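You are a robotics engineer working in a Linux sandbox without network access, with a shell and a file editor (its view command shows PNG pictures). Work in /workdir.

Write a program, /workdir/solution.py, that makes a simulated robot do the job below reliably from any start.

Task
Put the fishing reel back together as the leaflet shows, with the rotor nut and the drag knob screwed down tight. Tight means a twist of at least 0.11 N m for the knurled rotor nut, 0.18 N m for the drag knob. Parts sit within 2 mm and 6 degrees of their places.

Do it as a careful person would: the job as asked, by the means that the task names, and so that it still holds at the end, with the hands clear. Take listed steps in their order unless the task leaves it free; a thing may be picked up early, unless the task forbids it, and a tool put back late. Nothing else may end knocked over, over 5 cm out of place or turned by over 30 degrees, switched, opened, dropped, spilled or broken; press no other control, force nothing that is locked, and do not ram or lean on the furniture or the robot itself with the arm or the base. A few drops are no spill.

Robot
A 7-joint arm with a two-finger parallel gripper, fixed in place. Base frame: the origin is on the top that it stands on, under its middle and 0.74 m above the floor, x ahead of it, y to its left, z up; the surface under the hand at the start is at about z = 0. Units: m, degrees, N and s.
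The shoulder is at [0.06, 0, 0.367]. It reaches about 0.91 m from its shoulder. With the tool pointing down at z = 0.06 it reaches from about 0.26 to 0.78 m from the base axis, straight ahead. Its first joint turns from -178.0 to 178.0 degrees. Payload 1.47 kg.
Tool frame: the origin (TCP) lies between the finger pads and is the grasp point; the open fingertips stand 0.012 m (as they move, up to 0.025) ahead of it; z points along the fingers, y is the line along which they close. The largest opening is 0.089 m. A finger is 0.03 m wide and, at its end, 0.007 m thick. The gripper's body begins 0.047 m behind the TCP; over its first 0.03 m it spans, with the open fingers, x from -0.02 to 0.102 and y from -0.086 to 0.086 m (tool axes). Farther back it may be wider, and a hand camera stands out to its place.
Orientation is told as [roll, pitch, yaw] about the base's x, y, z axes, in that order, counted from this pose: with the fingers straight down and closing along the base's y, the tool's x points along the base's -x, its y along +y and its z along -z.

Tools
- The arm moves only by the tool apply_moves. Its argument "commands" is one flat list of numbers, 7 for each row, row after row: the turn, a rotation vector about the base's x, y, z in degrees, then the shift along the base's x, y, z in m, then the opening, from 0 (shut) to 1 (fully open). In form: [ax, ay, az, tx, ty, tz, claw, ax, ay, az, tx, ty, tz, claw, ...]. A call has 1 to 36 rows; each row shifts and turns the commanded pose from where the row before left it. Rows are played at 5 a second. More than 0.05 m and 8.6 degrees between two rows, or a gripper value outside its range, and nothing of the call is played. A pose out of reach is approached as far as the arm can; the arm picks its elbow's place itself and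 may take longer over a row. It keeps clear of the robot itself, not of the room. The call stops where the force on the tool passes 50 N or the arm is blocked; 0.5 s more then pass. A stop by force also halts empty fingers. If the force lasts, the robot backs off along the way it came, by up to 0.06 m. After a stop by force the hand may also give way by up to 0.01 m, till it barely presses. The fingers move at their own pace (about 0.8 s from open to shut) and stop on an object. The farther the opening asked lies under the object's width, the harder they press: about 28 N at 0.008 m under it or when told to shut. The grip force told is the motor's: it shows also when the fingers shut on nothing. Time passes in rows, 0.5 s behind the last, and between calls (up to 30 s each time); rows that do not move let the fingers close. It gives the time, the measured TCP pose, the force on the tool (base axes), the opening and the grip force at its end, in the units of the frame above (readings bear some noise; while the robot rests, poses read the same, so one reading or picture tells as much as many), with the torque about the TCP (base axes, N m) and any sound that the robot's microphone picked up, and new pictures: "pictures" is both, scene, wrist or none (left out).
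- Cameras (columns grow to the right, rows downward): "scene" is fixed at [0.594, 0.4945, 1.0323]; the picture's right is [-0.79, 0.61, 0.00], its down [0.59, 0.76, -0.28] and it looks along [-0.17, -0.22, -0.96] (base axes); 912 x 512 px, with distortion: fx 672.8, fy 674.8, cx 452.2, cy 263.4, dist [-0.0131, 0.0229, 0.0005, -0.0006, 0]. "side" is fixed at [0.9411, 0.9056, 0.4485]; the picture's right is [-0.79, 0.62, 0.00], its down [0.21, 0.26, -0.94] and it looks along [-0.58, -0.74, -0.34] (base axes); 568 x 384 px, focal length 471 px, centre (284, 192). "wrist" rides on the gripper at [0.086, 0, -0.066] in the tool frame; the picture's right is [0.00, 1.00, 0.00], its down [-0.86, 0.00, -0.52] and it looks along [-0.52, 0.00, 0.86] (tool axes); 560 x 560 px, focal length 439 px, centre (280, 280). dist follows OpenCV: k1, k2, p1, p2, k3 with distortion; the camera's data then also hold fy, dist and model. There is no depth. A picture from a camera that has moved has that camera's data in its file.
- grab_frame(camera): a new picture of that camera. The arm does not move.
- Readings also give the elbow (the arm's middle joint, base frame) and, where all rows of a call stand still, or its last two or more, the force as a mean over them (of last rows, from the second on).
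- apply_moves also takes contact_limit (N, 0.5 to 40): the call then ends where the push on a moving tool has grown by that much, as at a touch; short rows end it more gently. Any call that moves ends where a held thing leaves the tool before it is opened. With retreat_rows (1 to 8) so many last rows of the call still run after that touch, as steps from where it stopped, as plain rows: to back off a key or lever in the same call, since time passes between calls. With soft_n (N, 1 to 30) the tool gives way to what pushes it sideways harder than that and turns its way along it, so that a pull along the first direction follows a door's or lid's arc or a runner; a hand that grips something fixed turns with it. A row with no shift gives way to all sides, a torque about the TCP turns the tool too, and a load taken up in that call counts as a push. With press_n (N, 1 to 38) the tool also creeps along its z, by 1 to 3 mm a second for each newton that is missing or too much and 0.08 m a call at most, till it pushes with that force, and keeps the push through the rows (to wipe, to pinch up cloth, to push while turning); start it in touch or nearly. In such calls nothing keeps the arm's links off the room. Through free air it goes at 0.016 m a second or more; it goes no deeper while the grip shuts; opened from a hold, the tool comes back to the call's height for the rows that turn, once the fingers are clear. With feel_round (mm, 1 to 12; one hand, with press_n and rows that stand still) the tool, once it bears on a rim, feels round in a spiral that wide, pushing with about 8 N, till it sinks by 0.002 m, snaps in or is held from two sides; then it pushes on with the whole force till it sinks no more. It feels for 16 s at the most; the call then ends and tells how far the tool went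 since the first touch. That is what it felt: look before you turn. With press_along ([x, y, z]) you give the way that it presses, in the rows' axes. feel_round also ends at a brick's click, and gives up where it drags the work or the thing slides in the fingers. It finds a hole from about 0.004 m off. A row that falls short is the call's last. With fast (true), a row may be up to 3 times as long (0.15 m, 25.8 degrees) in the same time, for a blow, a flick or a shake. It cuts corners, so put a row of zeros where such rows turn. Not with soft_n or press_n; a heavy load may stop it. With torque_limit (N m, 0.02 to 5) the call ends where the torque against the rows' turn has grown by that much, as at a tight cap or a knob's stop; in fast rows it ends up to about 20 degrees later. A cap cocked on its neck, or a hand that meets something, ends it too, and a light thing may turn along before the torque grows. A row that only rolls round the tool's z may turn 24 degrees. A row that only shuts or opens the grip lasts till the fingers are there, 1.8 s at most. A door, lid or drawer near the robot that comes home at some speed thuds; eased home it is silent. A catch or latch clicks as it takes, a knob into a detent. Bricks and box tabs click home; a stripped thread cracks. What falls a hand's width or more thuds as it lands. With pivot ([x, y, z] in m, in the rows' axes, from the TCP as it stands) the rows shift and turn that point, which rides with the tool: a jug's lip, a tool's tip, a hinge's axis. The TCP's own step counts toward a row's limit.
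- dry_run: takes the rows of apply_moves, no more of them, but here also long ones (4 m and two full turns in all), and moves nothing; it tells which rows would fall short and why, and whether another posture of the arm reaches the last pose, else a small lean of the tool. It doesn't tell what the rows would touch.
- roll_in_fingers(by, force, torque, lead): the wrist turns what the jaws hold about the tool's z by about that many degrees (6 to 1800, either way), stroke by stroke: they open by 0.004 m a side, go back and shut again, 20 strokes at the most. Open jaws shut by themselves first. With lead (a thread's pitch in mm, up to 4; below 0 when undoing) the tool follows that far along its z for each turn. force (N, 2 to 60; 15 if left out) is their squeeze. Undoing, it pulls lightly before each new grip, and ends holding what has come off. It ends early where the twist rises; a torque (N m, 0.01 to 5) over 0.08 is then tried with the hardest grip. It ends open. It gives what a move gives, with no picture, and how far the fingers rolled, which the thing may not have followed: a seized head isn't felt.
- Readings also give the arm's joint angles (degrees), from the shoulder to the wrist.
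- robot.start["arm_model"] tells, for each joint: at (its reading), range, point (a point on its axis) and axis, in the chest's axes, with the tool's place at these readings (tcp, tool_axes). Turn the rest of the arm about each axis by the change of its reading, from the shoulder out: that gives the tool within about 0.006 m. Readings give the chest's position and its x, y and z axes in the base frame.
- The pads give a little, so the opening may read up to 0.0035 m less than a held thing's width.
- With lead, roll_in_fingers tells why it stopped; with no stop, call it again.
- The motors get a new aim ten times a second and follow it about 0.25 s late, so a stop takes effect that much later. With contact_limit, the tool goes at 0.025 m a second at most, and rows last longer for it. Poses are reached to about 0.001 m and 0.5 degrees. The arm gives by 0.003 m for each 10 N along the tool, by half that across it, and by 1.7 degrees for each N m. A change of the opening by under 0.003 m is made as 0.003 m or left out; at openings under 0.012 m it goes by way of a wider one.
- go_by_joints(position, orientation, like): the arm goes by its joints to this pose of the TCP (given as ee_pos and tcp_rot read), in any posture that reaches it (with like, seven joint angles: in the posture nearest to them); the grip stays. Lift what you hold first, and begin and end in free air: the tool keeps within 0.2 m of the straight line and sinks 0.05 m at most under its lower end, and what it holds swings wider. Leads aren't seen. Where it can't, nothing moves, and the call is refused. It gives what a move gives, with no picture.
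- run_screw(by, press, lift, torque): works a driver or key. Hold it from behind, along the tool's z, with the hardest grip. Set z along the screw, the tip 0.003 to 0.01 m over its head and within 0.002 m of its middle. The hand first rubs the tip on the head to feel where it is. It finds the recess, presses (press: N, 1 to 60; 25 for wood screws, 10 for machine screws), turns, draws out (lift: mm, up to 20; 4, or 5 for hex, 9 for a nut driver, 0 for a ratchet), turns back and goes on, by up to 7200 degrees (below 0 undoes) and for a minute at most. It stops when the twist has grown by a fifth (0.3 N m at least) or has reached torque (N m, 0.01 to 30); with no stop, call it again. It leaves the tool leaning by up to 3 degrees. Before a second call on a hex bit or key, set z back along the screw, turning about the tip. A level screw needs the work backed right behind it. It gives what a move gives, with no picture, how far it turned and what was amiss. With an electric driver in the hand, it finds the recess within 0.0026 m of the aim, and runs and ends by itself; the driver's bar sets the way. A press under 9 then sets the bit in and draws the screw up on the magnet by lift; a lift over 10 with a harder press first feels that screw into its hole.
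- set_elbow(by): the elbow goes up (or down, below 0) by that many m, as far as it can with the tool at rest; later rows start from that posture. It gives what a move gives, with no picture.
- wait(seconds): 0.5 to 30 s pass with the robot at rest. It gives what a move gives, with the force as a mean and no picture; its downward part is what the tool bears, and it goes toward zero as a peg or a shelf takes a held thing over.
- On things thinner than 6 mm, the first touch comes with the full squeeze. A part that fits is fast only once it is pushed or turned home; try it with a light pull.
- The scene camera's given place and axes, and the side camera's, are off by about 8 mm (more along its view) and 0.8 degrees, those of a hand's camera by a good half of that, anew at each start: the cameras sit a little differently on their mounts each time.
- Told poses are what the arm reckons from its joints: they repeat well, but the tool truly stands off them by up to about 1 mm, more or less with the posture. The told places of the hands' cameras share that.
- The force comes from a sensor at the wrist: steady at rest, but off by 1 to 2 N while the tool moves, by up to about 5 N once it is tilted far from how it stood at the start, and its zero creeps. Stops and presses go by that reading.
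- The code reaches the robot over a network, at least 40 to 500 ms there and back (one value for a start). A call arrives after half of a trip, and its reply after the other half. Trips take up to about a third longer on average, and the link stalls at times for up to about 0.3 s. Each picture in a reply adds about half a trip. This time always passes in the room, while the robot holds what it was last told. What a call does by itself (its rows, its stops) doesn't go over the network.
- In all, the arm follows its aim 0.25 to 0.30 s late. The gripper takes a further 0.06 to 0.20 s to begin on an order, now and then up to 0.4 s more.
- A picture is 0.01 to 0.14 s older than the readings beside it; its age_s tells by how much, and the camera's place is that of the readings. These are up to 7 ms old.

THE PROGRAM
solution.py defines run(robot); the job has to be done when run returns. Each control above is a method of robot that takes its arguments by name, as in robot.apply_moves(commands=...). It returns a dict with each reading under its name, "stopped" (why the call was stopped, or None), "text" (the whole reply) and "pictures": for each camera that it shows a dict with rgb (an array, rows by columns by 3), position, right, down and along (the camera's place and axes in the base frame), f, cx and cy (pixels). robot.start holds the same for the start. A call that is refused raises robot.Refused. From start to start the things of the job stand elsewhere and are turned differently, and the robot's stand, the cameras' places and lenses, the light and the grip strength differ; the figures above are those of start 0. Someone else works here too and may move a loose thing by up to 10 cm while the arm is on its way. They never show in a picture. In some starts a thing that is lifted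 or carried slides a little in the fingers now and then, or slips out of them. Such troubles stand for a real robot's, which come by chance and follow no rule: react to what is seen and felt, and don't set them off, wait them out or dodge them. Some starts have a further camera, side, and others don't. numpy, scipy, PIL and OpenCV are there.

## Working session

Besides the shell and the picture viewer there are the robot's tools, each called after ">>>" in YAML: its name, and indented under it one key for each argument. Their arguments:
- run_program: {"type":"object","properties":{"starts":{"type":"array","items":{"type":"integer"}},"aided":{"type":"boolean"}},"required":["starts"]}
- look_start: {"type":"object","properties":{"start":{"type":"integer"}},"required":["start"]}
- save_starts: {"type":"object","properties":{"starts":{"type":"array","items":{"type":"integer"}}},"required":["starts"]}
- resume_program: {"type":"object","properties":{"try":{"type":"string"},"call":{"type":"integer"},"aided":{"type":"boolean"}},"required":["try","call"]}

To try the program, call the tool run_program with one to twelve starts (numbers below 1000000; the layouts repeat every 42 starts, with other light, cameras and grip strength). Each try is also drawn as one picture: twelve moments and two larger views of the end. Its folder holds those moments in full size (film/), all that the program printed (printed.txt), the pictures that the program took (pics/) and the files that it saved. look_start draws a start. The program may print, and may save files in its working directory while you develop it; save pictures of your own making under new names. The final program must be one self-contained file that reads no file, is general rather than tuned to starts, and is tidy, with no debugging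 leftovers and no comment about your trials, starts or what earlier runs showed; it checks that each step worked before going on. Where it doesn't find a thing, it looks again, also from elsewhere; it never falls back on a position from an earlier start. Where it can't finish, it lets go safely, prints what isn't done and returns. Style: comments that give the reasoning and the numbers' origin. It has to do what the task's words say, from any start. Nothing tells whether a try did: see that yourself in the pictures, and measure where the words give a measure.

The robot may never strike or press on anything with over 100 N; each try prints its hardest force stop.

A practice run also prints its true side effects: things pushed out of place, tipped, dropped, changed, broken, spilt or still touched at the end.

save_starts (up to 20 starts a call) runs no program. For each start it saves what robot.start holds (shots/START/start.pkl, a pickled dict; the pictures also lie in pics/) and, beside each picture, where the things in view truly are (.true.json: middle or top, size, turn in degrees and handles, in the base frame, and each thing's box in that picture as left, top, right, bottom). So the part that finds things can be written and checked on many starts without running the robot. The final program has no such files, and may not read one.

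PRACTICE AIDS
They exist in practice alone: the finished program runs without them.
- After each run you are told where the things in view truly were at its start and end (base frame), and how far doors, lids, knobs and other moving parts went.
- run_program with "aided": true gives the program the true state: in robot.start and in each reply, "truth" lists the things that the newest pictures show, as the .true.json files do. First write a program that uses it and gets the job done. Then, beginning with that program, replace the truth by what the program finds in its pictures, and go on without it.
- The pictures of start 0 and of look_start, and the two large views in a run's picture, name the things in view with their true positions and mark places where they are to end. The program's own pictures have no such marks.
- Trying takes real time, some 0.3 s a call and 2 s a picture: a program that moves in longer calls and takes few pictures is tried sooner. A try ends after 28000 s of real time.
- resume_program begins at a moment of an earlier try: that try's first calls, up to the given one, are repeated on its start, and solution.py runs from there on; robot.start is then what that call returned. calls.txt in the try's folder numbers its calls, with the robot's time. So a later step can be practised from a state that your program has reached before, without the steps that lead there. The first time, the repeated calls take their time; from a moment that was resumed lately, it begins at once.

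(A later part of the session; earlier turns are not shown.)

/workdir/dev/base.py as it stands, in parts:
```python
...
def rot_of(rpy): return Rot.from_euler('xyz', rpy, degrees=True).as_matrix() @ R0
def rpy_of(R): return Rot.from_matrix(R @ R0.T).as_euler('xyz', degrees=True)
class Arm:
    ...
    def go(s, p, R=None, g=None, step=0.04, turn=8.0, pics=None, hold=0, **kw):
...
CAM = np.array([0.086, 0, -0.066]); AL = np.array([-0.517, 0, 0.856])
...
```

View /workdir/dev/m.png

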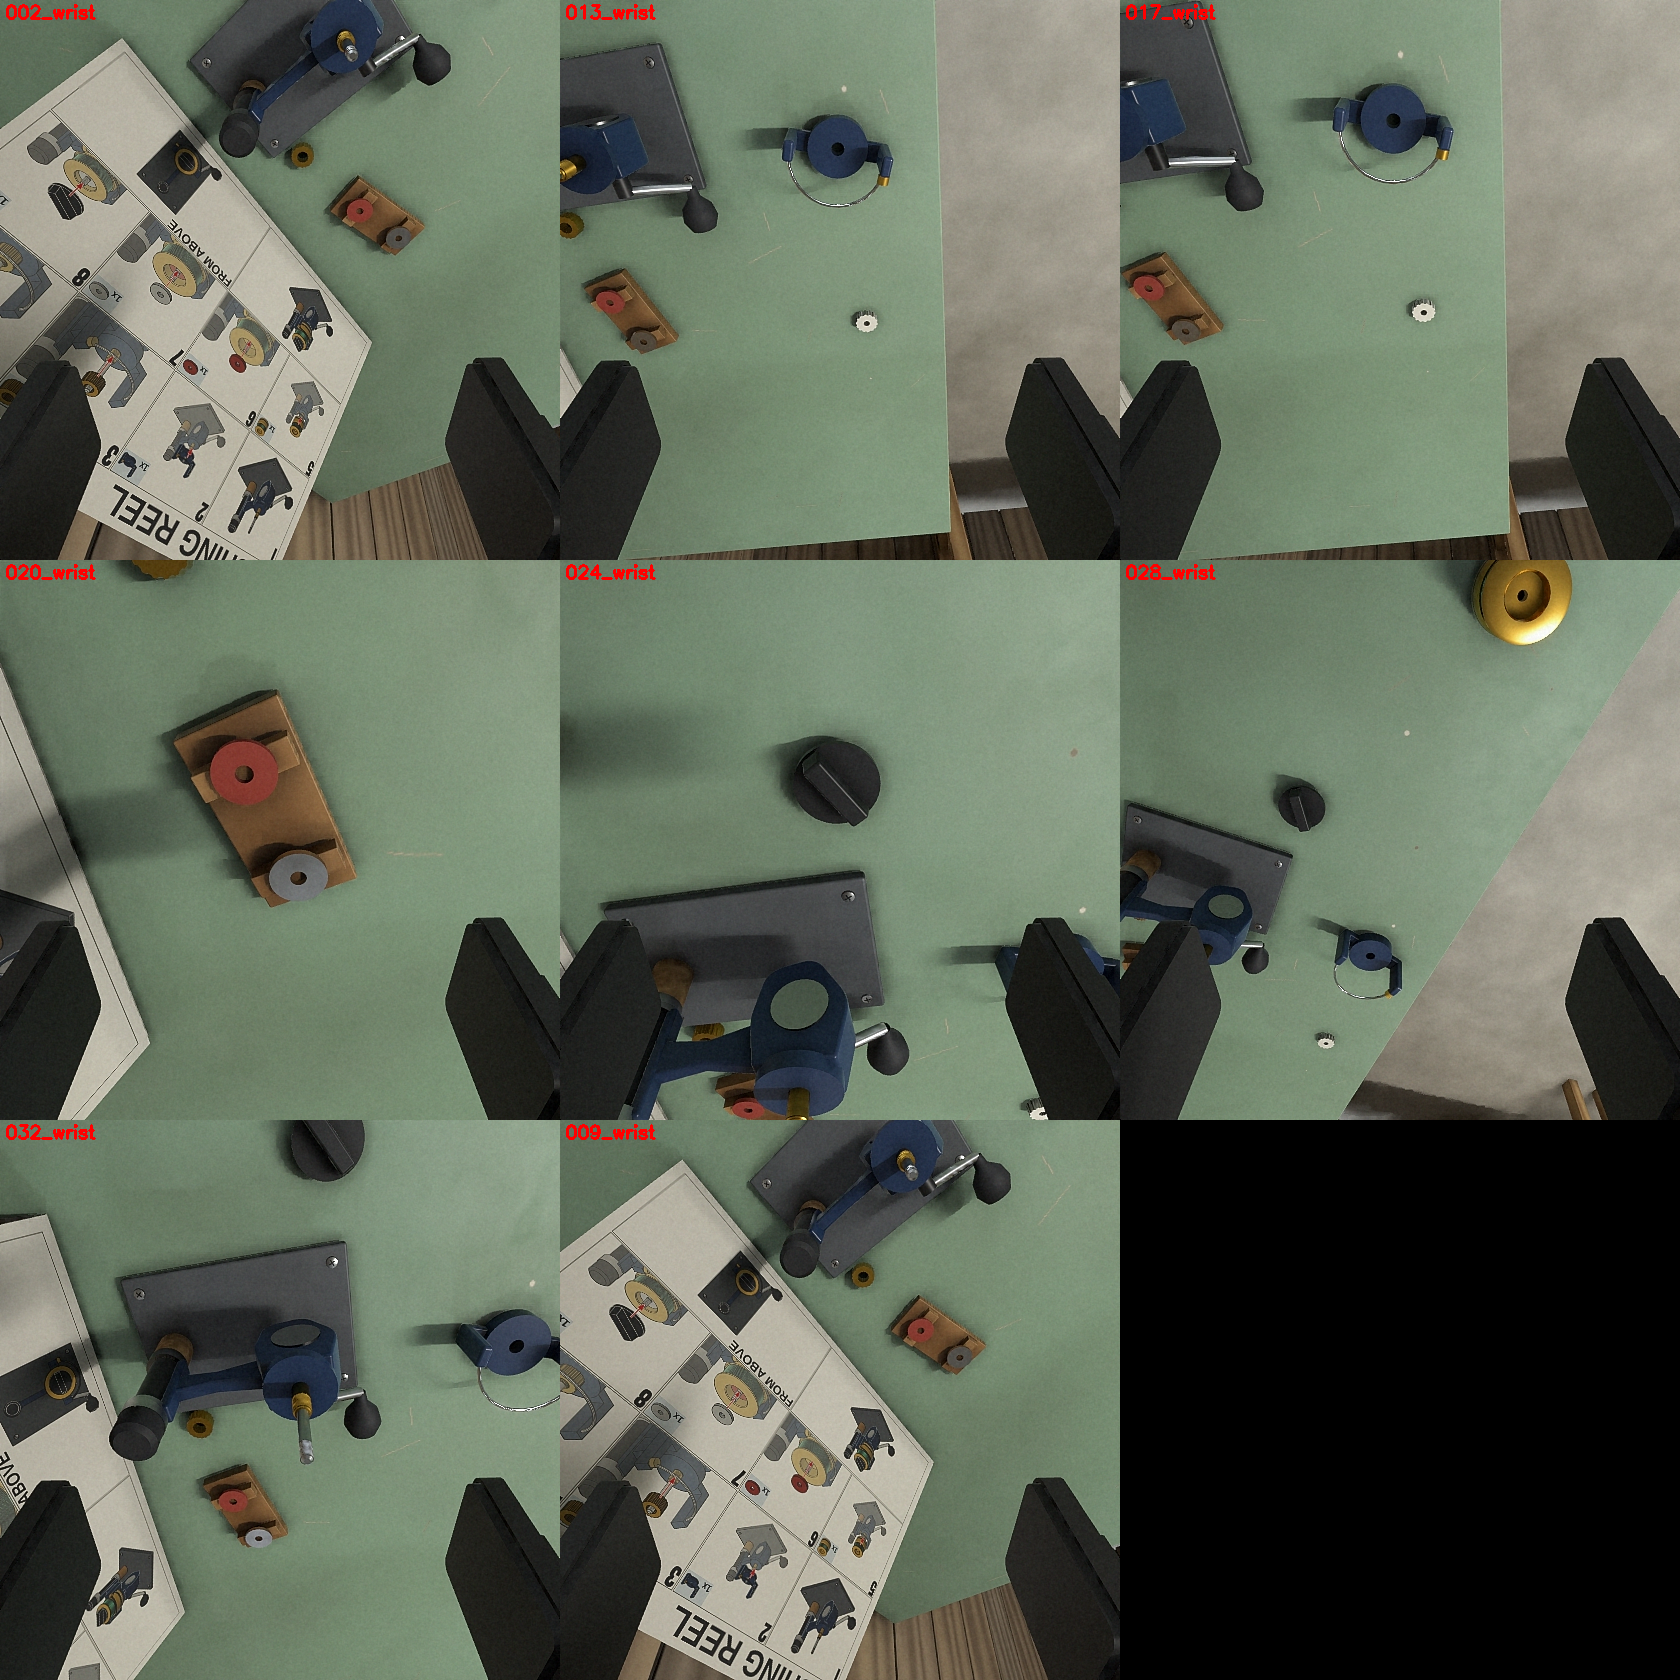

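```bash
cd /workdir && grep -E "^(off|out of|joint angles|STOP)" runs/005_start0/printed.txt | cut -c1-260 | tail -50; python3 - <<'E'
import pickle,numpy as np
for s in range(0,60):
    d=pickle.load(open(f'/workdir/shots/{s}/start.pkl','rb'))
    print(s,d['joint angles'],d['chest position'],d['arm_model']['point'][0], d['tcp_rot'], d['pictures']['wrist']['f'], d['pictures']['scene']['position'], 'side' in d['pictures'])
E
```

```text
off [-0.1034  0.026   0.0115] time_s: 3.7
joint angles: [-109.1, -101.3, 45.8, 107.8, 84.7, 129.9, 175.2]
out of reach, approached as far as the arm can: row 5 (row 5: joint 7 at its end (1 is at the shoulder); short by 0.015 m and 8.0 degrees)
joint angles: [-109.1, -101.3, 45.8, 107.8, 84.7, 129.9, 175.2]
out of reach, approached as far as the arm can: row 5 (row 5: joint 7 at its end (1 is at the shoulder); short by 0.015 m and 8.0 degrees)
off [-0.0142  0.1311  0.0376] time_s: 4.8
joint angles: [-113.1, -104.9, 41.5, 107.8, 88.4, 134.7, 175.2]
out of reach, approached as far as the arm can: row 1 (row 1: joint 7 at its end (1 is at the shoulder); short by 0.019 m and 7.0 degrees)
off [-0.0142  0.0712  0.1277] time_s: 5.8
joint angles: [-113.0, -104.8, 41.6, 107.7, 88.4, 134.7, 175.2]
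out of reach, approached as far as the arm can: row 1 (row 1: joint 7 at its end (1 is at the shoulder); short by 0.021 m and 8.0 degrees)
off [-0.1142  0.1312  0.0377] time_s: 6.8
joint angles: [-113.0, -104.8, 41.6, 107.7, 88.4, 134.7, 175.2]
out of reach, approached as far as the arm can: row 1 (row 1: joint 7 at its end (1 is at the shoulder); short by 0.025 m and 8.0 degrees)
off [-0.1142  0.0712  0.1277] time_s: 7.9
joint angles: [-113.0, -104.8, 41.6, 107.7, 88.4, 134.7, 175.2]
out of reach, approached as far as the arm can: row 1 (row 1: joint 7 at its end (1 is at the shoulder); short by 0.026 m and 8.0 degrees)
off [-0.2142  0.1312  0.0377] time_s: 8.9
joint angles: [-113.0, -104.8, 41.6, 107.7, 88.4, 134.7, 175.2]
out of reach, approached as far as the arm can: row 1 (row 1: joint 7 at its end (1 is at the shoulder); short by 0.036 m and 8.0 degrees)
off [-0.2142  0.0712  0.1277] time_s: 10.0
joint angles: [-113.0, -104.8, 41.6, 107.7, 88.4, 134.7, 175.2]
out of reach, approached as far as the arm can: row 1 (row 1: joint 7 at its end (1 is at the shoulder); short by 0.037 m and 8.0 degrees)
off [-0.0019 -0.0002  0.1739] time_s: 14.6
joint angles: [-92.6, -96.3, 57.0, 94.6, 94.5, 123.2, 175.3]
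out of reach, approached as far as the arm can: row 1 (row 1: joint 7 at its end (1 is at the shoulder); short by 0.034 m and 1.0 degrees)
off [-0.1724 -0.0316 -0.0015] time_s: 16.7
joint angles: [-92.8, -92.5, 60.8, 91.9, 91.7, 119.2, 175.6]
out of reach, approached as far as the arm can: row 1 (row 1: joint 7 at its end (1 is at the shoulder); short by 0.026 m and 0.0 degrees)
off [-0.1608 -0.0301  0.1999] time_s: 17.6
joint angles: [-92.7, -90.6, 65.1, 90.9, 90.4, 114.9, 175.5]
out of reach, approached as far as the arm can: row 1 (row 1: joint 7 at its end (1 is at the shoulder); short by 0.02 m and 0.0 degrees)
off [-0.1588 -0.0301 -0.0163] time_s: 18.7
joint angles: [-92.6, -89.4, 66.2, 90.4, 89.3, 113.7, 175.5]
out of reach, approached as far as the arm can: row 1 (row 1: joint 7 at its end (1 is at the shoulder); short by 0.03 m and 0.0 degrees)
off [0.0008 0.0003 0.0411] time_s: 28.9
joint angles: [-59.7, -114.3, 81.1, 143.5, 98.2, 114.4, 160.2]
out of reach, approached as far as the arm can: row 5 (row 5: the arm would meet the robot's body; short by 0.008 m and 0.0 degrees)
off [ 0.1101 -0.0204  0.0004] time_s: 33.0
joint angles: [-59.0, -115.4, 43.9, 143.0, 67.1, 137.2, 127.3]
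out of reach, approached as far as the arm can: row 5 (row 5: the arm would meet the robot's body; short by 0.024 m and 6.0 degrees)
off [ 0.1101 -0.0206  0.1642] time_s: 33.9
joint angles: [-58.8, -115.6, 44.0, 143.2, 67.3, 137.2, 127.5]
out of reach, approached as far as the arm can: row 1 (row 1: the arm would meet the robot's body; short by 0.039 m and 6.0 degrees)
off [ 0.1086 -0.0199 -0.0006] time_s: 35.0
joint angles: [-58.5, -115.7, 44.0, 143.3, 67.3, 137.2, 127.2]
out of reach, approached as far as the arm can: row 1 (row 1: the arm would meet the robot's body; short by 0.027 m and 7.0 degrees)
0 [-98.3, -50.5, 65.1, 123.4, 44.6, 85.5, 131.2] [0.0, 0.0, 0.367] [0.06, 0.0, 0.0] [0.0, 0.0, 0.0] 438.8 [0.594  0.4945 1.0323] True
1 [83.3, -44.6, -54.7, 124.0, -35.1, 86.4, -139.4] [0.0, 0.0, 0.367] [0.06, 0.0, 0.0] [0.0, 0.0, 0.0] 438.8 [0.7403 0.0654 1.0036] True
2 [82.6, -42.7, -55.3, 118.9, -33.8, 89.1, -143.4] [0.0001, 0.0001, 0.3671] [0.06, 0.0, 0.0] [0.0, 0.1, 0.0] 438.8 [0.3731 0.1225 1.0906] True
3 [-106.0, -46.3, 65.0, 122.8, 41.3, 83.3, 124.1] [0.0, -0.0, 0.3672] [0.06, 0.0, 0.0] [0.0, 0.0, 0.0] 438.8 [0.5759 0.2409 1.0416] True
4 [-54.4, -13.0, 30.1, 130.8, 7.4, 60.8, 151.5] [0.0, -0.0002, 0.3669] [0.06, 0.0, 0.0] [0.0, 0.0, 0.0] 438.8 [0.5374 0.3462 0.9999] True
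5 [64.0, -19.0, 4.9, 132.7, 1.8, 66.0, -112.1] [-0.0, -0.0001, 0.3669] [0.06, 0.0, 0.0] [0.2, 0.0, 0.0] 438.8 [0.5071 0.5976 0.9808] True
6 [67.5, -36.7, -39.1, 138.0, -23.2, 73.4, -138.7] [0.0001, 0.0001, 0.367] [0.06, 0.0, 0.0] [0.0, 0.0, 0.0] 438.8 [0.3124 0.507  1.0819] True
7 [-95.5, -47.1, 61.9, 118.7, 40.2, 88.6, 135.2] [0.0001, 0.0001, 0.3668] [0.06, 0.0, 0.0] [0.0, 0.1, 0.1] 438.8 [ 0.5366 -0.2962  1.0574] True
8 [83.1, 61.8, -112.0, 126.6, 54.8, 89.0, 131.1] [-0.0, -0.0001, 0.3671] [0.06, 0.0, 0.0] [0.0, 0.0, 0.0] 438.8 [0.8014 0.0203 1.0612] True
9 [36.7, -3.7, 5.9, 106.9, 0.4, 76.8, -137.5] [0.0001, -0.0, 0.3669] [0.06, 0.0, 0.0] [0.0, 0.0, 0.0] 438.8 [0.0226 0.515  1.385 ] True
10 [106.9, 12.5, 11.2, 87.6, -2.4, 80.1, -61.8] [-0.0001, 0.0, 0.3671] [0.06, 0.0, 0.0] [0.0, 0.0, 0.0] 438.8 [0.5102 0.6268 1.3465] True
11 [80.9, -43.1, -62.9, 115.5, -37.6, 88.1, -152.6] [0.0001, -0.0, 0.3668] [0.06, 0.0, 0.0] [0.0, -0.1, 0.0] 438.8 [0.3495 0.109  1.0238] True
12 [-56.3, -14.3, 5.6, 129.7, 1.6, 64.7, 128.5] [-0.0001, -0.0001, 0.3671] [0.06, 0.0, 0.0] [0.1, 0.1, 0.1] 438.8 [ 0.7946 -0.0113  1.0204] True
13 [58.0, 2.9, 7.5, 112.0, -0.4, 65.2, -114.4] [0.0002, 0.0001, 0.367] [0.06, 0.0, 0.0] [0.0, 0.0, 0.0] 438.8 [0.8439 0.3919 1.0019] True
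14 [21.2, -1.7, 5.8, 112.9, 0.1, 68.7, -153.1] [-0.0001, 0.0001, 0.3671] [0.06, 0.0, 0.0] [0.0, -0.1, 0.1] 438.8 [ 0.2947 -0.1735  0.9631] True
15 [-71.3, 4.1, -0.9, 100.5, 0.1, 75.4, 107.8] [-0.0, 0.0, 0.367] [0.06, 0.0, 0.0] [0.0, 0.0, 0.0] 438.8 [ 0.6422 -0.6028  1.0013] True
16 [-41.5, -7.6, 6.5, 113.4, 0.9, 74.1, 144.6] [0.0, -0.0, 0.367] [0.06, 0.0, 0.0] [0.0, 0.0, 0.0] 438.8 [0.4537 0.4472 1.0535] True
17 [78.2, -52.7, -51.9, 132.9, -38.9, 87.0, -137.1] [-0.0001, -0.0001, 0.3669] [0.06, 0.0, 0.0] [0.0, 0.0, 0.0] 438.8 [0.4327 0.316  1.0257] True
18 [89.4, -42.2, -66.0, 126.6, -38.9, 77.3, -139.3] [-0.0001, -0.0001, 0.3669] [0.06, 0.0, 0.0] [0.0, 0.1, -0.1] 438.8 [0.6752 0.3216 0.9439] True
19 [-37.1, -3.9, 2.2, 108.0, 0.2, 75.9, 145.0] [0.0001, 0.0001, 0.367] [0.06, 0.0, 0.0] [0.0, 0.0, 0.1] 438.8 [ 0.0731 -0.5944  0.9987] True
20 [68.9, -35.9, -34.7, 130.1, -19.8, 81.2, -137.3] [0.0001, 0.0, 0.367] [0.06, 0.0, 0.0] [0.0, 0.0, 0.0] 438.8 [ 0.4905 -0.1736  1.0525] True
21 [23.8, 3.2, 11.5, 114.8, -0.8, 62.0, -144.2] [-0.0001, -0.0001, 0.3671] [0.06, 0.0, 0.0] [-0.1, 0.0, -0.2] 438.8 [0.5126 0.3433 1.0345] True
22 [84.7, 9.1, 5.4, 103.4, -0.9, 67.5, -89.4] [-0.0001, -0.0002, 0.367] [0.06, 0.0, 0.0] [0.0, 0.0, -0.1] 438.8 [0.1569 0.7033 0.9899] True
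23 [-102.4, -50.4, 65.7, 123.9, 44.8, 84.6, 127.0] [0.0001, 0.0, 0.367] [0.06, 0.0, 0.0] [-0.1, 0.0, 0.1] 438.8 [ 0.6297 -0.2384  1.0105] True
24 [58.6, -31.9, -25.0, 139.7, -13.7, 70.2, -138.3] [0.0001, 0.0002, 0.367] [0.06, 0.0, 0.0] [0.0, 0.0, 0.0] 438.8 [ 0.6446 -0.055   1.0824] True
25 [99.5, -31.0, -67.8, 127.6, -30.8, 68.3, -132.6] [-0.0001, 0.0001, 0.3669] [0.06, 0.0, 0.0] [0.0, 0.0, 0.0] 438.8 [ 0.5885 -0.2996  1.1098] True
26 [32.4, -3.4, 6.0, 107.2, 0.3, 76.1, -141.7] [-0.0001, 0.0001, 0.3672] [0.06, 0.0, 0.0] [0.0, 0.0, 0.0] 438.8 [0.2066 0.5304 1.0508] True
27 [-45.7, -19.0, 20.3, 129.4, 6.9, 68.6, 151.1] [0.0, 0.0001, 0.3669] [0.06, 0.0, 0.0] [0.0, 0.0, -0.1] 438.8 [ 0.5168 -0.1796  1.4183] True
28 [72.3, -60.0, -47.1, 133.2, -39.6, 95.1, -140.1] [-0.0001, -0.0, 0.3669] [0.06, 0.0, 0.0] [0.0, 0.0, -0.1] 438.8 [ 0.6314 -0.013   1.1121] True
29 [45.9, -12.9, -9.6, 120.6, -2.2, 72.1, -142.7] [-0.0, 0.0, 0.3671] [0.06, 0.0, 0.0] [0.0, 0.0, 0.0] 438.8 [0.4593 0.4278 1.0026] True
30 [106.7, 9.9, 11.1, 96.8, -2.0, 73.5, -61.8] [-0.0001, -0.0002, 0.3671] [0.06, 0.0, 0.0] [0.0, 0.0, 0.0] 438.8 [0.4042 0.7464 1.0149] True
31 [82.0, -44.0, -58.0, 120.1, -36.1, 87.6, -145.3] [0.0, 0.0, 0.367] [0.06, 0.0, 0.0] [0.0, 0.0, 0.1] 438.8 [0.7616 0.2387 1.0497] True
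32 [90.0, -34.8, -68.4, 120.4, -33.2, 76.4, -145.5] [-0.0002, 0.0001, 0.367] [0.06, 0.0, 0.0] [-0.1, 0.0, -0.1] 438.8 [ 0.6111 -0.0149  1.0208] True
33 [68.5, -4.4, 6.2, 111.4, 0.5, 72.9, -105.4] [-0.0001, 0.0001, 0.367] [0.06, 0.0, 0.0] [0.1, 0.0, -0.1] 438.8 [0.4219 0.6813 1.0164] True
34 [79.9, -43.9, -63.0, 123.5, -38.6, 82.2, -148.6] [0.0001, -0.0, 0.367] [0.06, 0.0, 0.0] [0.1, 0.0, -0.1] 438.8 [0.0519 0.529  1.0663] True
35 [-89.6, -50.2, 47.4, 129.4, 34.7, 89.6, 125.2] [-0.0002, -0.0001, 0.3669] [0.06, 0.0, 0.0] [0.1, -0.2, -0.1] 438.8 [ 0.1597 -0.4302  1.0326] True
36 [-53.7, -17.8, 4.9, 132.4, 1.6, 65.2, 130.2] [-0.0001, -0.0001, 0.3671] [0.06, 0.0, 0.0] [-0.1, -0.1, 0.0] 438.8 [0.4985 0.2775 1.0358] True
37 [48.2, -20.5, 7.7, 125.0, 2.8, 75.4, -125.3] [0.0002, -0.0, 0.3669] [0.06, 0.0, 0.0] [0.0, 0.0, 0.0] 438.8 [0.59   0.2848 1.0506] True
38 [24.9, 0.6, 6.4, 106.5, -0.1, 72.9, -148.8] [0.0002, -0.0001, 0.3671] [0.06, 0.0, 0.0] [0.0, 0.0, 0.1] 438.8 [0.8401 0.5816 1.3167] True
39 [70.4, 54.2, -103.4, 109.9, 52.1, 88.7, 136.5] [0.0, -0.0001, 0.3672] [0.06, 0.0, 0.0] [0.0, 0.0, 0.1] 438.8 [ 0.5606 -0.3616  1.0913] True
40 [76.3, -48.7, -62.9, 131.5, -42.9, 79.5, -146.3] [-0.0001, 0.0001, 0.3671] [0.06, 0.0, 0.0] [0.0, 0.0, 0.0] 438.8 [0.158  0.4203 1.0396] True
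41 [-22.2, -5.0, -11.7, 115.9, -1.0, 69.0, 146.4] [0.0, 0.0, 0.3668] [0.06, 0.0, 0.0] [0.1, 0.1, 0.1] 438.8 [ 0.7871 -0.2416  1.0332] True
42 [68.5, -26.0, 11.0, 134.9, 5.0, 70.8, -103.2] [-0.0, 0.0001, 0.367] [0.06, 0.0, 0.0] [-0.1, -0.1, 0.0] 438.8 [0.4336 0.4735 1.0952] True
43 [58.3, -27.7, -23.9, 132.1, -11.3, 73.8, -140.0] [-0.0001, 0.0, 0.367] [0.06, 0.0, 0.0] [0.0, 0.0, 0.0] 438.8 [0.5969 0.0266 1.0319] True
44 [71.6, -47.6, -43.5, 135.1, -30.9, 84.4, -137.7] [0.0001, -0.0, 0.3671] [0.06, 0.0, 0.0] [-0.2, 0.0, 0.1] 438.8 [0.4356 0.3298 1.0872] True
45 [88.8, -40.2, -66.8, 128.1, -38.1, 74.3, -140.0] [-0.0, -0.0, 0.367] [0.06, 0.0, 0.0] [0.0, 0.0, 0.0] 438.8 [0.5973 0.3384 1.0478] True
46 [-58.5, -26.6, 26.5, 143.1, 13.1, 61.8, 139.2] [-0.0, 0.0001, 0.3671] [0.06, 0.0, 0.0] [0.1, 0.1, 0.0] 438.8 [0.301  0.2864 0.991 ] True
47 [69.6, -19.3, 7.8, 131.8, 2.8, 67.4, -104.2] [-0.0001, -0.0, 0.367] [0.06, 0.0, 0.0] [0.0, 0.0, 0.0] 438.8 [0.3604 0.6737 1.0056] True
48 [52.6, -13.3, -19.5, 129.0, -4.9, 63.7, -144.2] [-0.0, 0.0, 0.367] [0.06, 0.0, 0.0] [0.0, 0.0, -0.1] 438.8 [0.5761 0.0166 1.0679] True
49 [-53.0, -31.5, 5.6, 140.8, 3.1, 70.6, 130.7] [0.0, 0.0001, 0.3669] [0.06, 0.0, 0.0] [0.0, 0.0, 0.0] 438.8 [ 0.64   -0.2931  1.0348] True
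50 [-61.9, -26.7, 4.9, 133.2, 2.3, 73.3, 121.6] [-0.0, -0.0, 0.3671] [0.06, 0.0, 0.0] [0.0, -0.1, 0.1] 438.8 [ 0.5145 -0.0219  1.1144] True
51 [51.7, -15.3, -15.2, 121.5, -4.1, 73.4, -141.6] [0.0001, -0.0001, 0.367] [0.06, 0.0, 0.0] [0.0, 0.1, -0.2] 438.8 [0.1357 0.5455 1.4109] True
52 [63.0, -15.4, 7.2, 129.1, 2.1, 66.3, -110.8] [-0.0, 0.0001, 0.3669] [0.06, 0.0, 0.0] [0.0, 0.0, -0.1] 438.8 [0.5264 0.5638 1.0162] True
53 [50.6, -20.2, -12.0, 122.2, -4.2, 77.6, -139.7] [0.0002, -0.0001, 0.3672] [0.06, 0.0, 0.0] [0.0, 0.0, 0.0] 438.8 [ 0.5664 -0.208   0.9947] True
54 [-68.6, -26.0, 4.2, 144.4, 2.1, 61.4, 114.2] [-0.0001, -0.0, 0.3668] [0.06, 0.0, 0.0] [0.0, 0.0, 0.0] 438.8 [0.516  0.1781 1.0062] True
55 [40.3, -9.7, -3.8, 113.1, -0.7, 76.8, -143.2] [-0.0001, 0.0002, 0.3668] [0.06, 0.0, 0.0] [-0.1, 0.0, -0.1] 438.8 [0.6747 0.2871 1.0547] True
56 [55.3, -30.2, 5.5, 131.8, 2.8, 78.2, -120.5] [-0.0001, 0.0001, 0.3671] [0.06, 0.0, 0.0] [0.0, 0.0, 0.0] 438.8 [ 0.4148 -0.2576  1.0404] True
57 [-86.7, -14.3, 5.5, 128.2, 1.5, 66.0, 98.0] [-0.0001, 0.0001, 0.367] [0.06, 0.0, 0.0] [0.0, 0.0, 0.0] 438.8 [ 0.5441 -0.5611  1.0362] True
58 [81.5, -43.9, -57.9, 119.2, -36.0, 88.3, -146.1] [-0.0001, -0.0001, 0.3671] [0.06, 0.0, 0.0] [0.0, 0.0, 0.0] 438.8 [0.5284 0.4205 1.0306] True
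59 [37.0, 2.3, 7.4, 106.3, -0.3, 71.5, -135.5] [-0.0001, -0.0001, 0.3669] [0.06, 0.0, 0.0] [0.0, 0.0, 0.0] 438.8 [0.65   0.4366 0.9737] True
```

View /workdir/runs/005_start0/film.png

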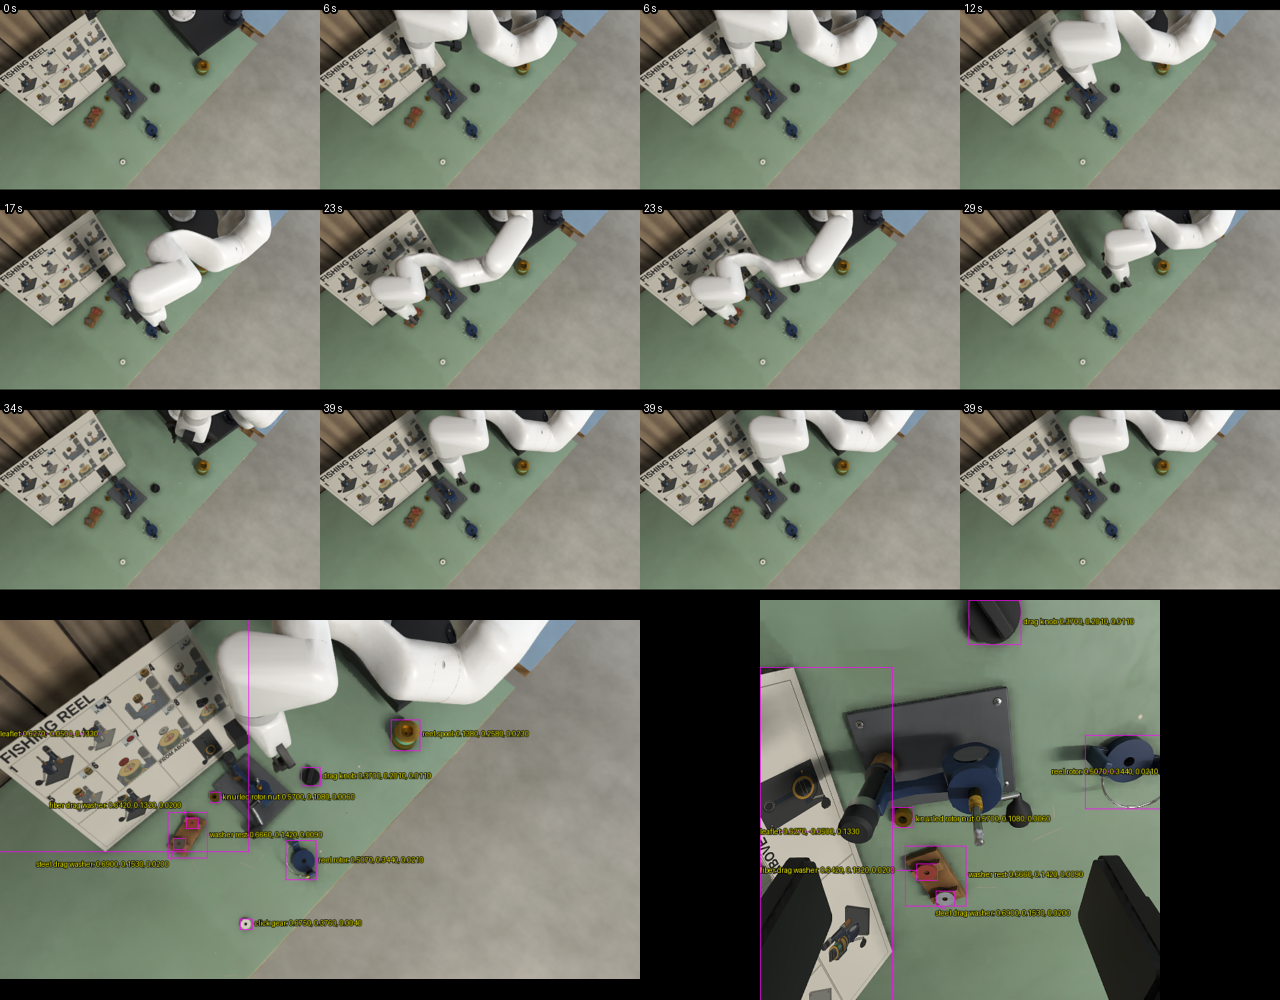

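```bash
cd /workdir && cat >> dev/base.py <<'E'
class Kin:
    def __init__(s, start):
        m = start['arm_model']; s.q0 = np.array(m['at']); s.lim = np.array(m['range'])
        s.pt = np.array(m['point']) + np.array([0,0,0.367]); s.ax = np.array(m['axis']); s.ax /= np.linalg.norm(s.ax,axis=1)[:,None]
        s.tcp = np.array(m['tcp']) + np.array([0,0,0.367]); s.R = Rot.from_matrix(np.array(m['tool_axes']).T).as_matrix()
    def fk(s, q):
        R = np.eye(3); t = np.zeros(3); P=[]; A=[]
        for i in range(7):
            P.append(R@s.pt[i]+t); A.append(R@s.ax[i])
            Ri = cv2.Rodrigues(s.ax[i]*np.radians(q[i]-s.q0[i]))[0]
            t = t + R@(s.pt[i]-Ri@s.pt[i]); R = R@Ri
        return R@s.tcp+t, R@s.R, np.array(P), np.array(A)
    def ik(s, p, R, q=None):
        if q is None:
            az = np.degrees(np.arctan2(p[1], p[0]-0.06)); yaw = rpy_of(R)[2]
            q = np.array([az,0,0,90,0,90,(az-yaw+360)%360-180.])
        q = np.array(q,float)
        W = np.array([1,1,0.3,1,1,1,1.])
        for it in range(100):
            pp,RR,P,A = s.fk(q)
            e = np.r_[p-pp, 0.3*Rot.from_matrix(R@RR.T).as_rotvec()]
            if np.linalg.norm(e)<1e-5: break
            J = np.vstack([np.cross(A,pp-P).T, 0.3*A.T])*W
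            d = np.degrees(W*(J.T@np.linalg.solve(J@J.T+1e-4*np.eye(6),e)))
            d *= min(1, 15/np.abs(d).max())
            q = np.clip(q+d, s.lim[:,0], s.lim[:,1])
        return q, np.linalg.norm(e)
def jgo(a, k, p, R):
    q,e = k.ik(np.array(p),R)
    try:
        a.last = a.r.go_by_joints(position=[float(x) for x in p], orientation=[float(x) for x in rpy_of(R)], like=[float(x) for x in q])
    except a.r.Refused as ex:
        print('REFUSED', p, rpy_of(R), q.round(), e, ex); return False
    print('jgo', q.round(), round(e,4), a.last['joint angles'], a.last['time_s'], (np.array(a.last['ee_pos'])-p).round(4), a.last['stopped'])
    a.p = np.array(p,float); a.R = R
    return True
def cam_pose(target, dist, az, el):
    # camera looks toward azimuth az, el degrees below level
    R = rot_of([0, -(59-el), az])
    return np.array(target) - R @ (CAM + AL*dist), R
E
cat > dev/e1.py <<'E'
def run(robot):
    a = Arm(robot); k = Kin(robot.start)
    p,R = cam_pose([0.627,-0.05,0.133],0.40,-85,40); print(p)
    jgo(a,k,p,R); print(a.last['text']); r=robot.grab_frame(camera='wrist'); print(r.keys(), r['text'])
    for x in (0.51,0.63,0.74):
      for z,y in ((0.19,-0.07),(0.10,-0.01)):
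        p,R = cam_pose([x,y+0.087*(x-0.627),z],0.19,-85,42); 
        a.go(p,R,pics='wrist',hold=2)
    a.go([0.55,0.2,0.32])
    S=[0.50,0.19,0.12]
    for az,el,d in ((-90,59,0.2),(-90,25,0.2),(-150,25,0.2),(-180,59,0.2),(-30,25,0.2)):
        p,R = cam_pose(S,d,az,el); print(p)
        a.go([p[0],p[1],0.3],R); a.go(p,R,pics='wrist',hold=2); a.go([p[0],p[1],0.3],R)
    for t,d,az,el in (([0.507,0.344,0.02],0.17,-90,59),([0.507,0.344,0.02],0.17,-90,35),([0.675,0.376,0.004],0.15,-90,59),([0.138,0.258,0.03],0.17,-90,59),([0.138,0.258,0.03],0.17,-90,35),([0.37,0.2,0.01],0.15,-90,40)):
        p,R = cam_pose(t,d,az,el); 
        jgo(a,k,[p[0],p[1],0.3],R); a.go(p,R,pics='wrist',hold=2); a.go([p[0],p[1],0.3],R)
E
cat dev/base.py dev/e1.py > solution.py; python3 - <<'E'
import sys; sys.path.insert(0,'dev')
from base import *
d=pickle.load(open('shots/0/start.pkl','rb')); k=Kin(d)
print(k.fk(np.zeros(7)))
for r in (0.2,0.25,0.3,0.5,0.7,0.75,0.78,0.8,0.82):
    q,e=k.ik(np.array([0.06+r,0,0.025]),rot_of([0,0,180])); print(r,q.round(),round(e,4))
p,R = cam_pose([0.627,-0.05,0.133],0.40,-85,40); print(p,R@AL, k.ik(p,R))
E
```

```text
(array([-4.11414132e-02,  2.36176522e-05,  1.24928235e+00]), array([[-9.99999999e-01,  1.86228983e-05, -4.75361006e-05],
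       [-1.86224986e-05, -1.00000000e+00, -8.41056024e-06],
       [-4.75362573e-05, -8.40967499e-06,  9.99999999e-01]]), array([[ 6.00000000e-02,  0.00000000e+00,  3.67000000e-01],
       [ 6.00000000e-02,  0.00000000e+00,  3.67000000e-01],
       [ 6.00169611e-02, -4.59235553e-05,  6.60029482e-01],
       [ 1.12511219e-01, -4.01857987e-05,  6.59976165e-01],
       [ 3.49221205e-02, -6.08543194e-05,  1.00240815e+00],
       [ 3.49221205e-02, -6.08543194e-05,  1.00240815e+00],
       [-4.11492624e-02, -2.00657149e-05,  1.09948236e+00]]), array([[ 0.00000000e+00,  0.00000000e+00,  1.00000000e+00],
       [ 1.13644452e-04,  9.99999994e-01,  0.00000000e+00],
       [-5.13140436e-05, -3.24359187e-05,  9.99999998e-01],
       [ 1.05631222e-04,  9.99999993e-01,  5.05918225e-05],
       [ 6.91210260e-06, -3.91424599e-05,  9.99999999e-01],
       [ 4.84811266e-05,  9.99999998e-01,  3.06823273e-05],
       [-4.74761003e-05, -8.43055912e-06,  9.99999999e-01]]))
0.2 [ -0.  21.  -0. 177.   0. -18.  -0.] 0.0
0.25 [  0.  21.  -0. 169.  -0.  -9.   0.] 0.0
0.3 [  0.  23.  -0. 160.  -0.  -2.   0.] 0.0
0.5 [  0.  39.  -0. 119.  -0.  22.  -0.] 0.0
0.7 [ 0. 74. -0. 50. -0. 56. -0.] 0.0
0.75 [ 0. 93. -0. 14.  0. 72. -0.] 0.029
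0.78 [ 0. 96. -0.  9.  0. 71. -0.] 0.0502
0.8 [ 0. 81. -0. 36.  0. 59. -0.] 0.0692
0.82 [ 0. 82. -0. 33.  0. 61. -0.] 0.0896
[0.6092023  0.15342862 0.3550127 ] [ 0.06689373 -0.7645988  -0.64104516] (array([ 22.57528795,  23.34373132,   0.47252038,  82.27484731,
       -18.46893902,  80.94841644, -68.00641659]), np.float64(5.74304501897176e-07))
```

>>> run_program:
  starts: [0]

```text
start 0: the program ran to its end; ended at 86 s after 42 calls; force stops 0; side effects: none; picture: runs/006_start0/film.png
truly, at the start (base frame, m): reel rotor middle [0.507, 0.344, 0.021], turned 81.0 degrees; click gear middle [0.675, 0.376, 0.004], turned 101.0 degrees; reel spool middle [0.138, 0.258, 0.023], turned -60.0 degrees; fiber drag washer middle [0.642, 0.132, 0.02], turned -156.0 degrees; steel drag washer middle [0.69, 0.153, 0.02], turned -156.0 degrees; knurled rotor nut middle [0.57, 0.108, 0.006], turned -123.0 degrees; drag knob middle [0.37, 0.201, 0.011], turned 40.0 degrees; leaflet middle [0.627, -0.05, 0.133], turned -175.0 degrees
truly, at the end (base frame, m): reel rotor middle [0.507, 0.344, 0.021], turned 81.0 degrees; click gear middle [0.675, 0.376, 0.004], turned 101.0 degrees; reel spool middle [0.138, 0.258, 0.023], turned -60.0 degrees; fiber drag washer middle [0.642, 0.132, 0.02], turned -156.0 degrees; steel drag washer middle [0.69, 0.153, 0.02], turned -156.0 degrees; knurled rotor nut middle [0.57, 0.108, 0.006], turned -123.0 degrees; drag knob middle [0.37, 0.201, 0.011], turned 40.0 degrees; leaflet middle [0.627, -0.05, 0.133], turned -175.0 degrees; washer rest middle [0.666, 0.142, 0.009], turned -156.0 degrees
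[0.6092023  0.15342862 0.3550127 ]
jgo [ 23.  23.   0.  82. -18.  81. -68.] 0.0 [20.9, 23.6, 2.7, 81.8, -19.3, 81.4, -67.6] 4.8 [ 0.0007  0.0004 -0.    ] None
time_s: 4.8
ee_pos: [0.6099, 0.1538, 0.355]
tcp_rot: [-0.1, -19.0, -85.0]
force: [0.0, -0.3, 0.1]
torque: [0.04, -0.02, 0.01]
gripper_width: 0.0889
gripper_force: 0.0
joint angles: [20.9, 23.6, 2.7, 81.8, -19.3, 81.4, -67.6]
elbow: [0.214, 0.061, 0.614]
chest position: [0.0, 0.0, 0.367]
chest axes: [[1.0, 0.0001, 0.0], [-0.0001, 1.0, 0.0], [0.0, 0.0, 1.0]]
dict_keys(['stopped', 'text', 'taken', 'pictures']) taken
[0.5    0.2074 0.2252]
[0.5        0.26325235 0.1974848 ]
[0.56343839 0.22662617 0.1974848 ]
[0.5174 0.19   0.2252]
[0.43656161 0.22662617 0.1974848 ]
jgo [ 38.  19.   0.  96.  -0.  64. -52.] 0.0 [36.6, 19.5, 1.3, 96.2, -0.5, 64.3, -51.7] 49.6 [ 0.      0.0005 -0.0004] None
jgo [ 47.  41.   0.  63. -16.  94. -41.] 0.0 [48.0, 40.8, -1.5, 63.0, -15.3, 94.0, -42.0] 55.7 [ 0.     -0.0002 -0.0006] None
REFUSED [np.float64(0.675), np.float64(0.36755), 0.3] [  0.   0. -90.] [ 31.  70.  -0.  12.   0.  97. -59.] 0.014459549957235683 it found no way there; nothing moved
off [-0.0016 -0.0008 -0.0589] time_s: 65.0
ee_pos: [0.6734, 0.3667, 0.2411]
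tcp_rot: [0.3, 0.1, -90.1]
force: [0.0, 0.0, 0.0]
torque: [0.0, 0.0, 0.0]
gripper_width: 0.0889
gripper_force: 0.1
joint angles: [29.8, 68.4, 5.0, 24.3, -4.7, 87.1, -58.0]
elbow: [0.311, 0.1491, 0.426]
out of reach, approached as far as the arm can: row 5 (row 5: the arm is stretched; short by 0.02 m and 0.0 degrees)
joints allow a turn about the tool's z of: [240.0, -120.0]
chest position: [0.0, 0.0, 0.367]
chest axes: [[1.0, 0.0, 0.0], [0.0, 1.0, 0.0], [0.0, 0.0, 1.0]]
jgo [ 73. -40.   0. 155.  -0.  64. -17.] 0.0 [71.8, -39.8, 1.3, 155.6, 1.0, 64.2, -17.9] 68.5 [-0.0003  0.0001 -0.0003] None
jgo [ 78. -11.   0. 132.  -5.  83. -10.] 0.0 [75.5, -10.7, 2.9, 131.5, -4.2, 82.8, -10.2] 74.0 [ 0.0001  0.0005 -0.0002] None
jgo [ 42.  -6.   1. 128. -14.  72. -41.] 0.0 [41.1, -6.3, 1.4, 127.7, -14.4, 72.3, -41.4] 80.4 [-0.0004  0.0002  0.0002] None
```

```bash
cd /workdir && cat > dev/truth.py <<'E'
import json,pickle,numpy as np
def truth(s):
    t={}
    for ss in (s, s+42, s-42):
      for c in ('scene','wrist','side'):
        try:
            for x in json.load(open(f'/workdir/shots/{ss}/pics/000_{c}.true.json'))['things']: t.setdefault(x['name'],x)
        except Exception as e: pass
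    return t
if __name__=='__main__':
  for s in range(42):
    t=truth(s)
    o=[]
    for n,x in t.items():
        if n in('leaflet','washer rest'): continue
        c=np.array(x['centre'][:2])-[0.06,0]; r=np.linalg.norm(c); az=np.degrees(np.arctan2(c[1],c[0]))
        if r>0.68 or r<0.25: o.append(f"{n[:9]} r={r:.3f} az={az:.0f} rel={(x['yaw']-az+90)%180-90:.0f}")
    print(s,len(t),o)
  print({(n,tuple(x['size'])) for s in range(42) for n,x in truth(s).items()})
E
python3 dev/truth.py
```

```text
0 8 ['click gea r=0.721 az=31 rel=70']
1 7 ['click gea r=0.780 az=-15 rel=-80', 'drag knob r=0.209 az=-23 rel=-75']
2 8 ['fiber dra r=0.760 az=24 rel=-22', 'steel dra r=0.809 az=23 rel=-21', 'drag knob r=0.188 az=-19 rel=-75']
3 9 ['fiber dra r=0.682 az=5 rel=-34', 'steel dra r=0.725 az=3 rel=-32', 'knurled r r=0.177 az=22 rel=-25']
4 9 ['fiber dra r=0.701 az=9 rel=3', 'steel dra r=0.753 az=9 rel=3']
5 9 []
6 8 ['fiber dra r=0.737 az=31 rel=-9', 'steel dra r=0.789 az=30 rel=-8', 'drag knob r=0.234 az=19 rel=-63']
7 7 ['steel dra r=0.700 az=-65 rel=25']
8 8 ['reel spoo r=0.195 az=24 rel=-84', 'fiber dra r=0.735 az=-35 rel=-38', 'steel dra r=0.777 az=-38 rel=-35']
9 7 ['steel dra r=0.720 az=19 rel=-30']
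10 9 ['reel roto r=0.230 az=41 rel=55']
11 8 ['fiber dra r=0.213 az=14 rel=2', 'steel dra r=0.161 az=13 rel=3', 'drag knob r=0.696 az=30 rel=73']
12 9 ['steel dra r=0.709 az=-17 rel=24', 'drag knob r=0.220 az=1 rel=79']
13 9 ['reel spoo r=0.779 az=53 rel=15', 'steel dra r=0.241 az=22 rel=14']
14 9 ['reel spoo r=0.751 az=1 rel=-7', 'steel dra r=0.229 az=31 rel=-6', 'drag knob r=0.714 az=14 rel=-5']
15 8 ['fiber dra r=0.713 az=-79 rel=12', 'steel dra r=0.764 az=-78 rel=11']
16 8 ['reel spoo r=0.198 az=29 rel=-13', 'fiber dra r=0.754 az=19 rel=-11', 'steel dra r=0.806 az=18 rel=-10']
17 8 ['click gea r=0.681 az=9 rel=-55', 'fiber dra r=0.708 az=23 rel=-31', 'steel dra r=0.753 az=21 rel=-29', 'drag knob r=0.223 az=-24 rel=24']
18 8 ['click gea r=0.680 az=6 rel=17', 'fiber dra r=0.695 az=-9 rel=5', 'steel dra r=0.746 az=-9 rel=5', 'knurled r r=0.240 az=8 rel=54']
19 8 ['drag knob r=0.747 az=-46 rel=86']
20 8 ['drag knob r=0.754 az=-11 rel=-85']
21 8 ['reel spoo r=0.767 az=77 rel=35']
22 7 ['fiber dra r=0.700 az=51 rel=-25', 'steel dra r=0.747 az=49 rel=-23', 'knurled r r=0.180 az=44 rel=68']
23 8 ['reel roto r=0.699 az=-2 rel=61', 'drag knob r=0.739 az=-10 rel=-39']
24 7 ['reel roto r=0.757 az=2 rel=41', 'reel spoo r=0.210 az=18 rel=-66', 'steel dra r=0.688 az=-10 rel=32', 'drag knob r=0.192 az=-16 rel=21']
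25 8 ['steel dra r=0.239 az=-45 rel=81']
26 8 ['fiber dra r=0.738 az=49 rel=-25', 'steel dra r=0.786 az=47 rel=-23', 'knurled r r=0.244 az=101 rel=-59']
27 8 ['steel dra r=0.685 az=-33 rel=-21']
28 8 ['click gea r=0.691 az=-6 rel=14', 'fiber dra r=0.738 az=-12 rel=-26', 'steel dra r=0.785 az=-13 rel=-25', 'knurled r r=0.246 az=-18 rel=-73']
29 8 ['reel spoo r=0.220 az=27 rel=-33', 'fiber dra r=0.682 az=39 rel=18', 'steel dra r=0.732 az=40 rel=17']
30 8 ['reel roto r=0.704 az=94 rel=-28', 'drag knob r=0.747 az=78 rel=24']
31 8 ['reel spoo r=0.722 az=36 rel=74']
32 8 []
33 8 ['drag knob r=0.774 az=88 rel=-73']
34 8 ['steel dra r=0.724 az=40 rel=-27', 'knurled r r=0.231 az=63 rel=-9']
35 9 ['click gea r=0.187 az=-63 rel=78', 'drag knob r=0.698 az=-38 rel=-78']
36 8 ['reel roto r=0.725 az=4 rel=48', 'fiber dra r=0.712 az=-10 rel=-24', 'steel dra r=0.760 az=-12 rel=-22', 'knurled r r=0.235 az=-22 rel=-21']
37 8 ['drag knob r=0.803 az=42 rel=72']
38 7 ['reel roto r=0.688 az=23 rel=-69', 'reel spoo r=0.211 az=43 rel=46', 'fiber dra r=0.773 az=9 rel=-28', 'steel dra r=0.819 az=7 rel=-26']
39 8 ['drag knob r=0.695 az=-23 rel=-83']
40 8 ['fiber dra r=0.716 az=40 rel=12', 'steel dra r=0.767 az=41 rel=11', 'knurled r r=0.217 az=23 rel=66']
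41 8 ['reel roto r=0.239 az=25 rel=55', 'reel spoo r=0.795 az=8 rel=-59', 'steel dra r=0.221 az=-34 rel=62']
{('washer rest', (0.09, 0.044, 0.018)), ('fiber drag washer', (0.025, 0.025, 0.003)), ('reel rotor', (0.082, 0.062, 0.043)), ('oil can', (0.186, 0.078, 0.186)), ('steel drag washer', (0.025, 0.025, 0.003)), ('drag knob', (0.042, 0.042, 0.022)), ('click gear', (0.022, 0.022, 0.008)), ('reel spool', (0.058, 0.058, 0.045)), ('knurled rotor nut', (0.021, 0.021, 0.011)), ('leaflet', (0.42, 0.193, 0.265))}
```

```bash
cd /workdir && ls runs/006_start0/pics/*wrist.png; python3 - <<'E'
import cv2,glob,numpy as np
fs=sorted(glob.glob('runs/006_start0/pics/*wrist.png'))
ims=[cv2.imread(f)[::-1,::-1] for f in fs[1:8]]
cv2.imwrite('dev/m.png',np.vstack([np.hstack([ims[5],ims[3],ims[1]]),np.hstack([ims[6],ims[4],ims[2]]),np.hstack([ims[0],ims[0]*0,ims[0]*0])]))
E
```

```text
runs/006_start0/pics/000_wrist.png
runs/006_start0/pics/002_wrist.png
runs/006_start0/pics/003_wrist.png
runs/006_start0/pics/005_wrist.png
runs/006_start0/pics/006_wrist.png
runs/006_start0/pics/007_wrist.png
runs/006_start0/pics/009_wrist.png
runs/006_start0/pics/010_wrist.png
runs/006_start0/pics/014_wrist.png
runs/006_start0/pics/018_wrist.png
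runs/006_start0/pics/022_wrist.png
runs/006_start0/pics/026_wrist.png
runs/006_start0/pics/030_wrist.png
runs/006_start0/pics/034_wrist.png
runs/006_start0/pics/038_wrist.png
runs/006_start0/pics/041_wrist.png
runs/006_start0/pics/046_wrist.png
runs/006_start0/pics/050_wrist.png
runs/006_start0/pics/054_wrist.png
```

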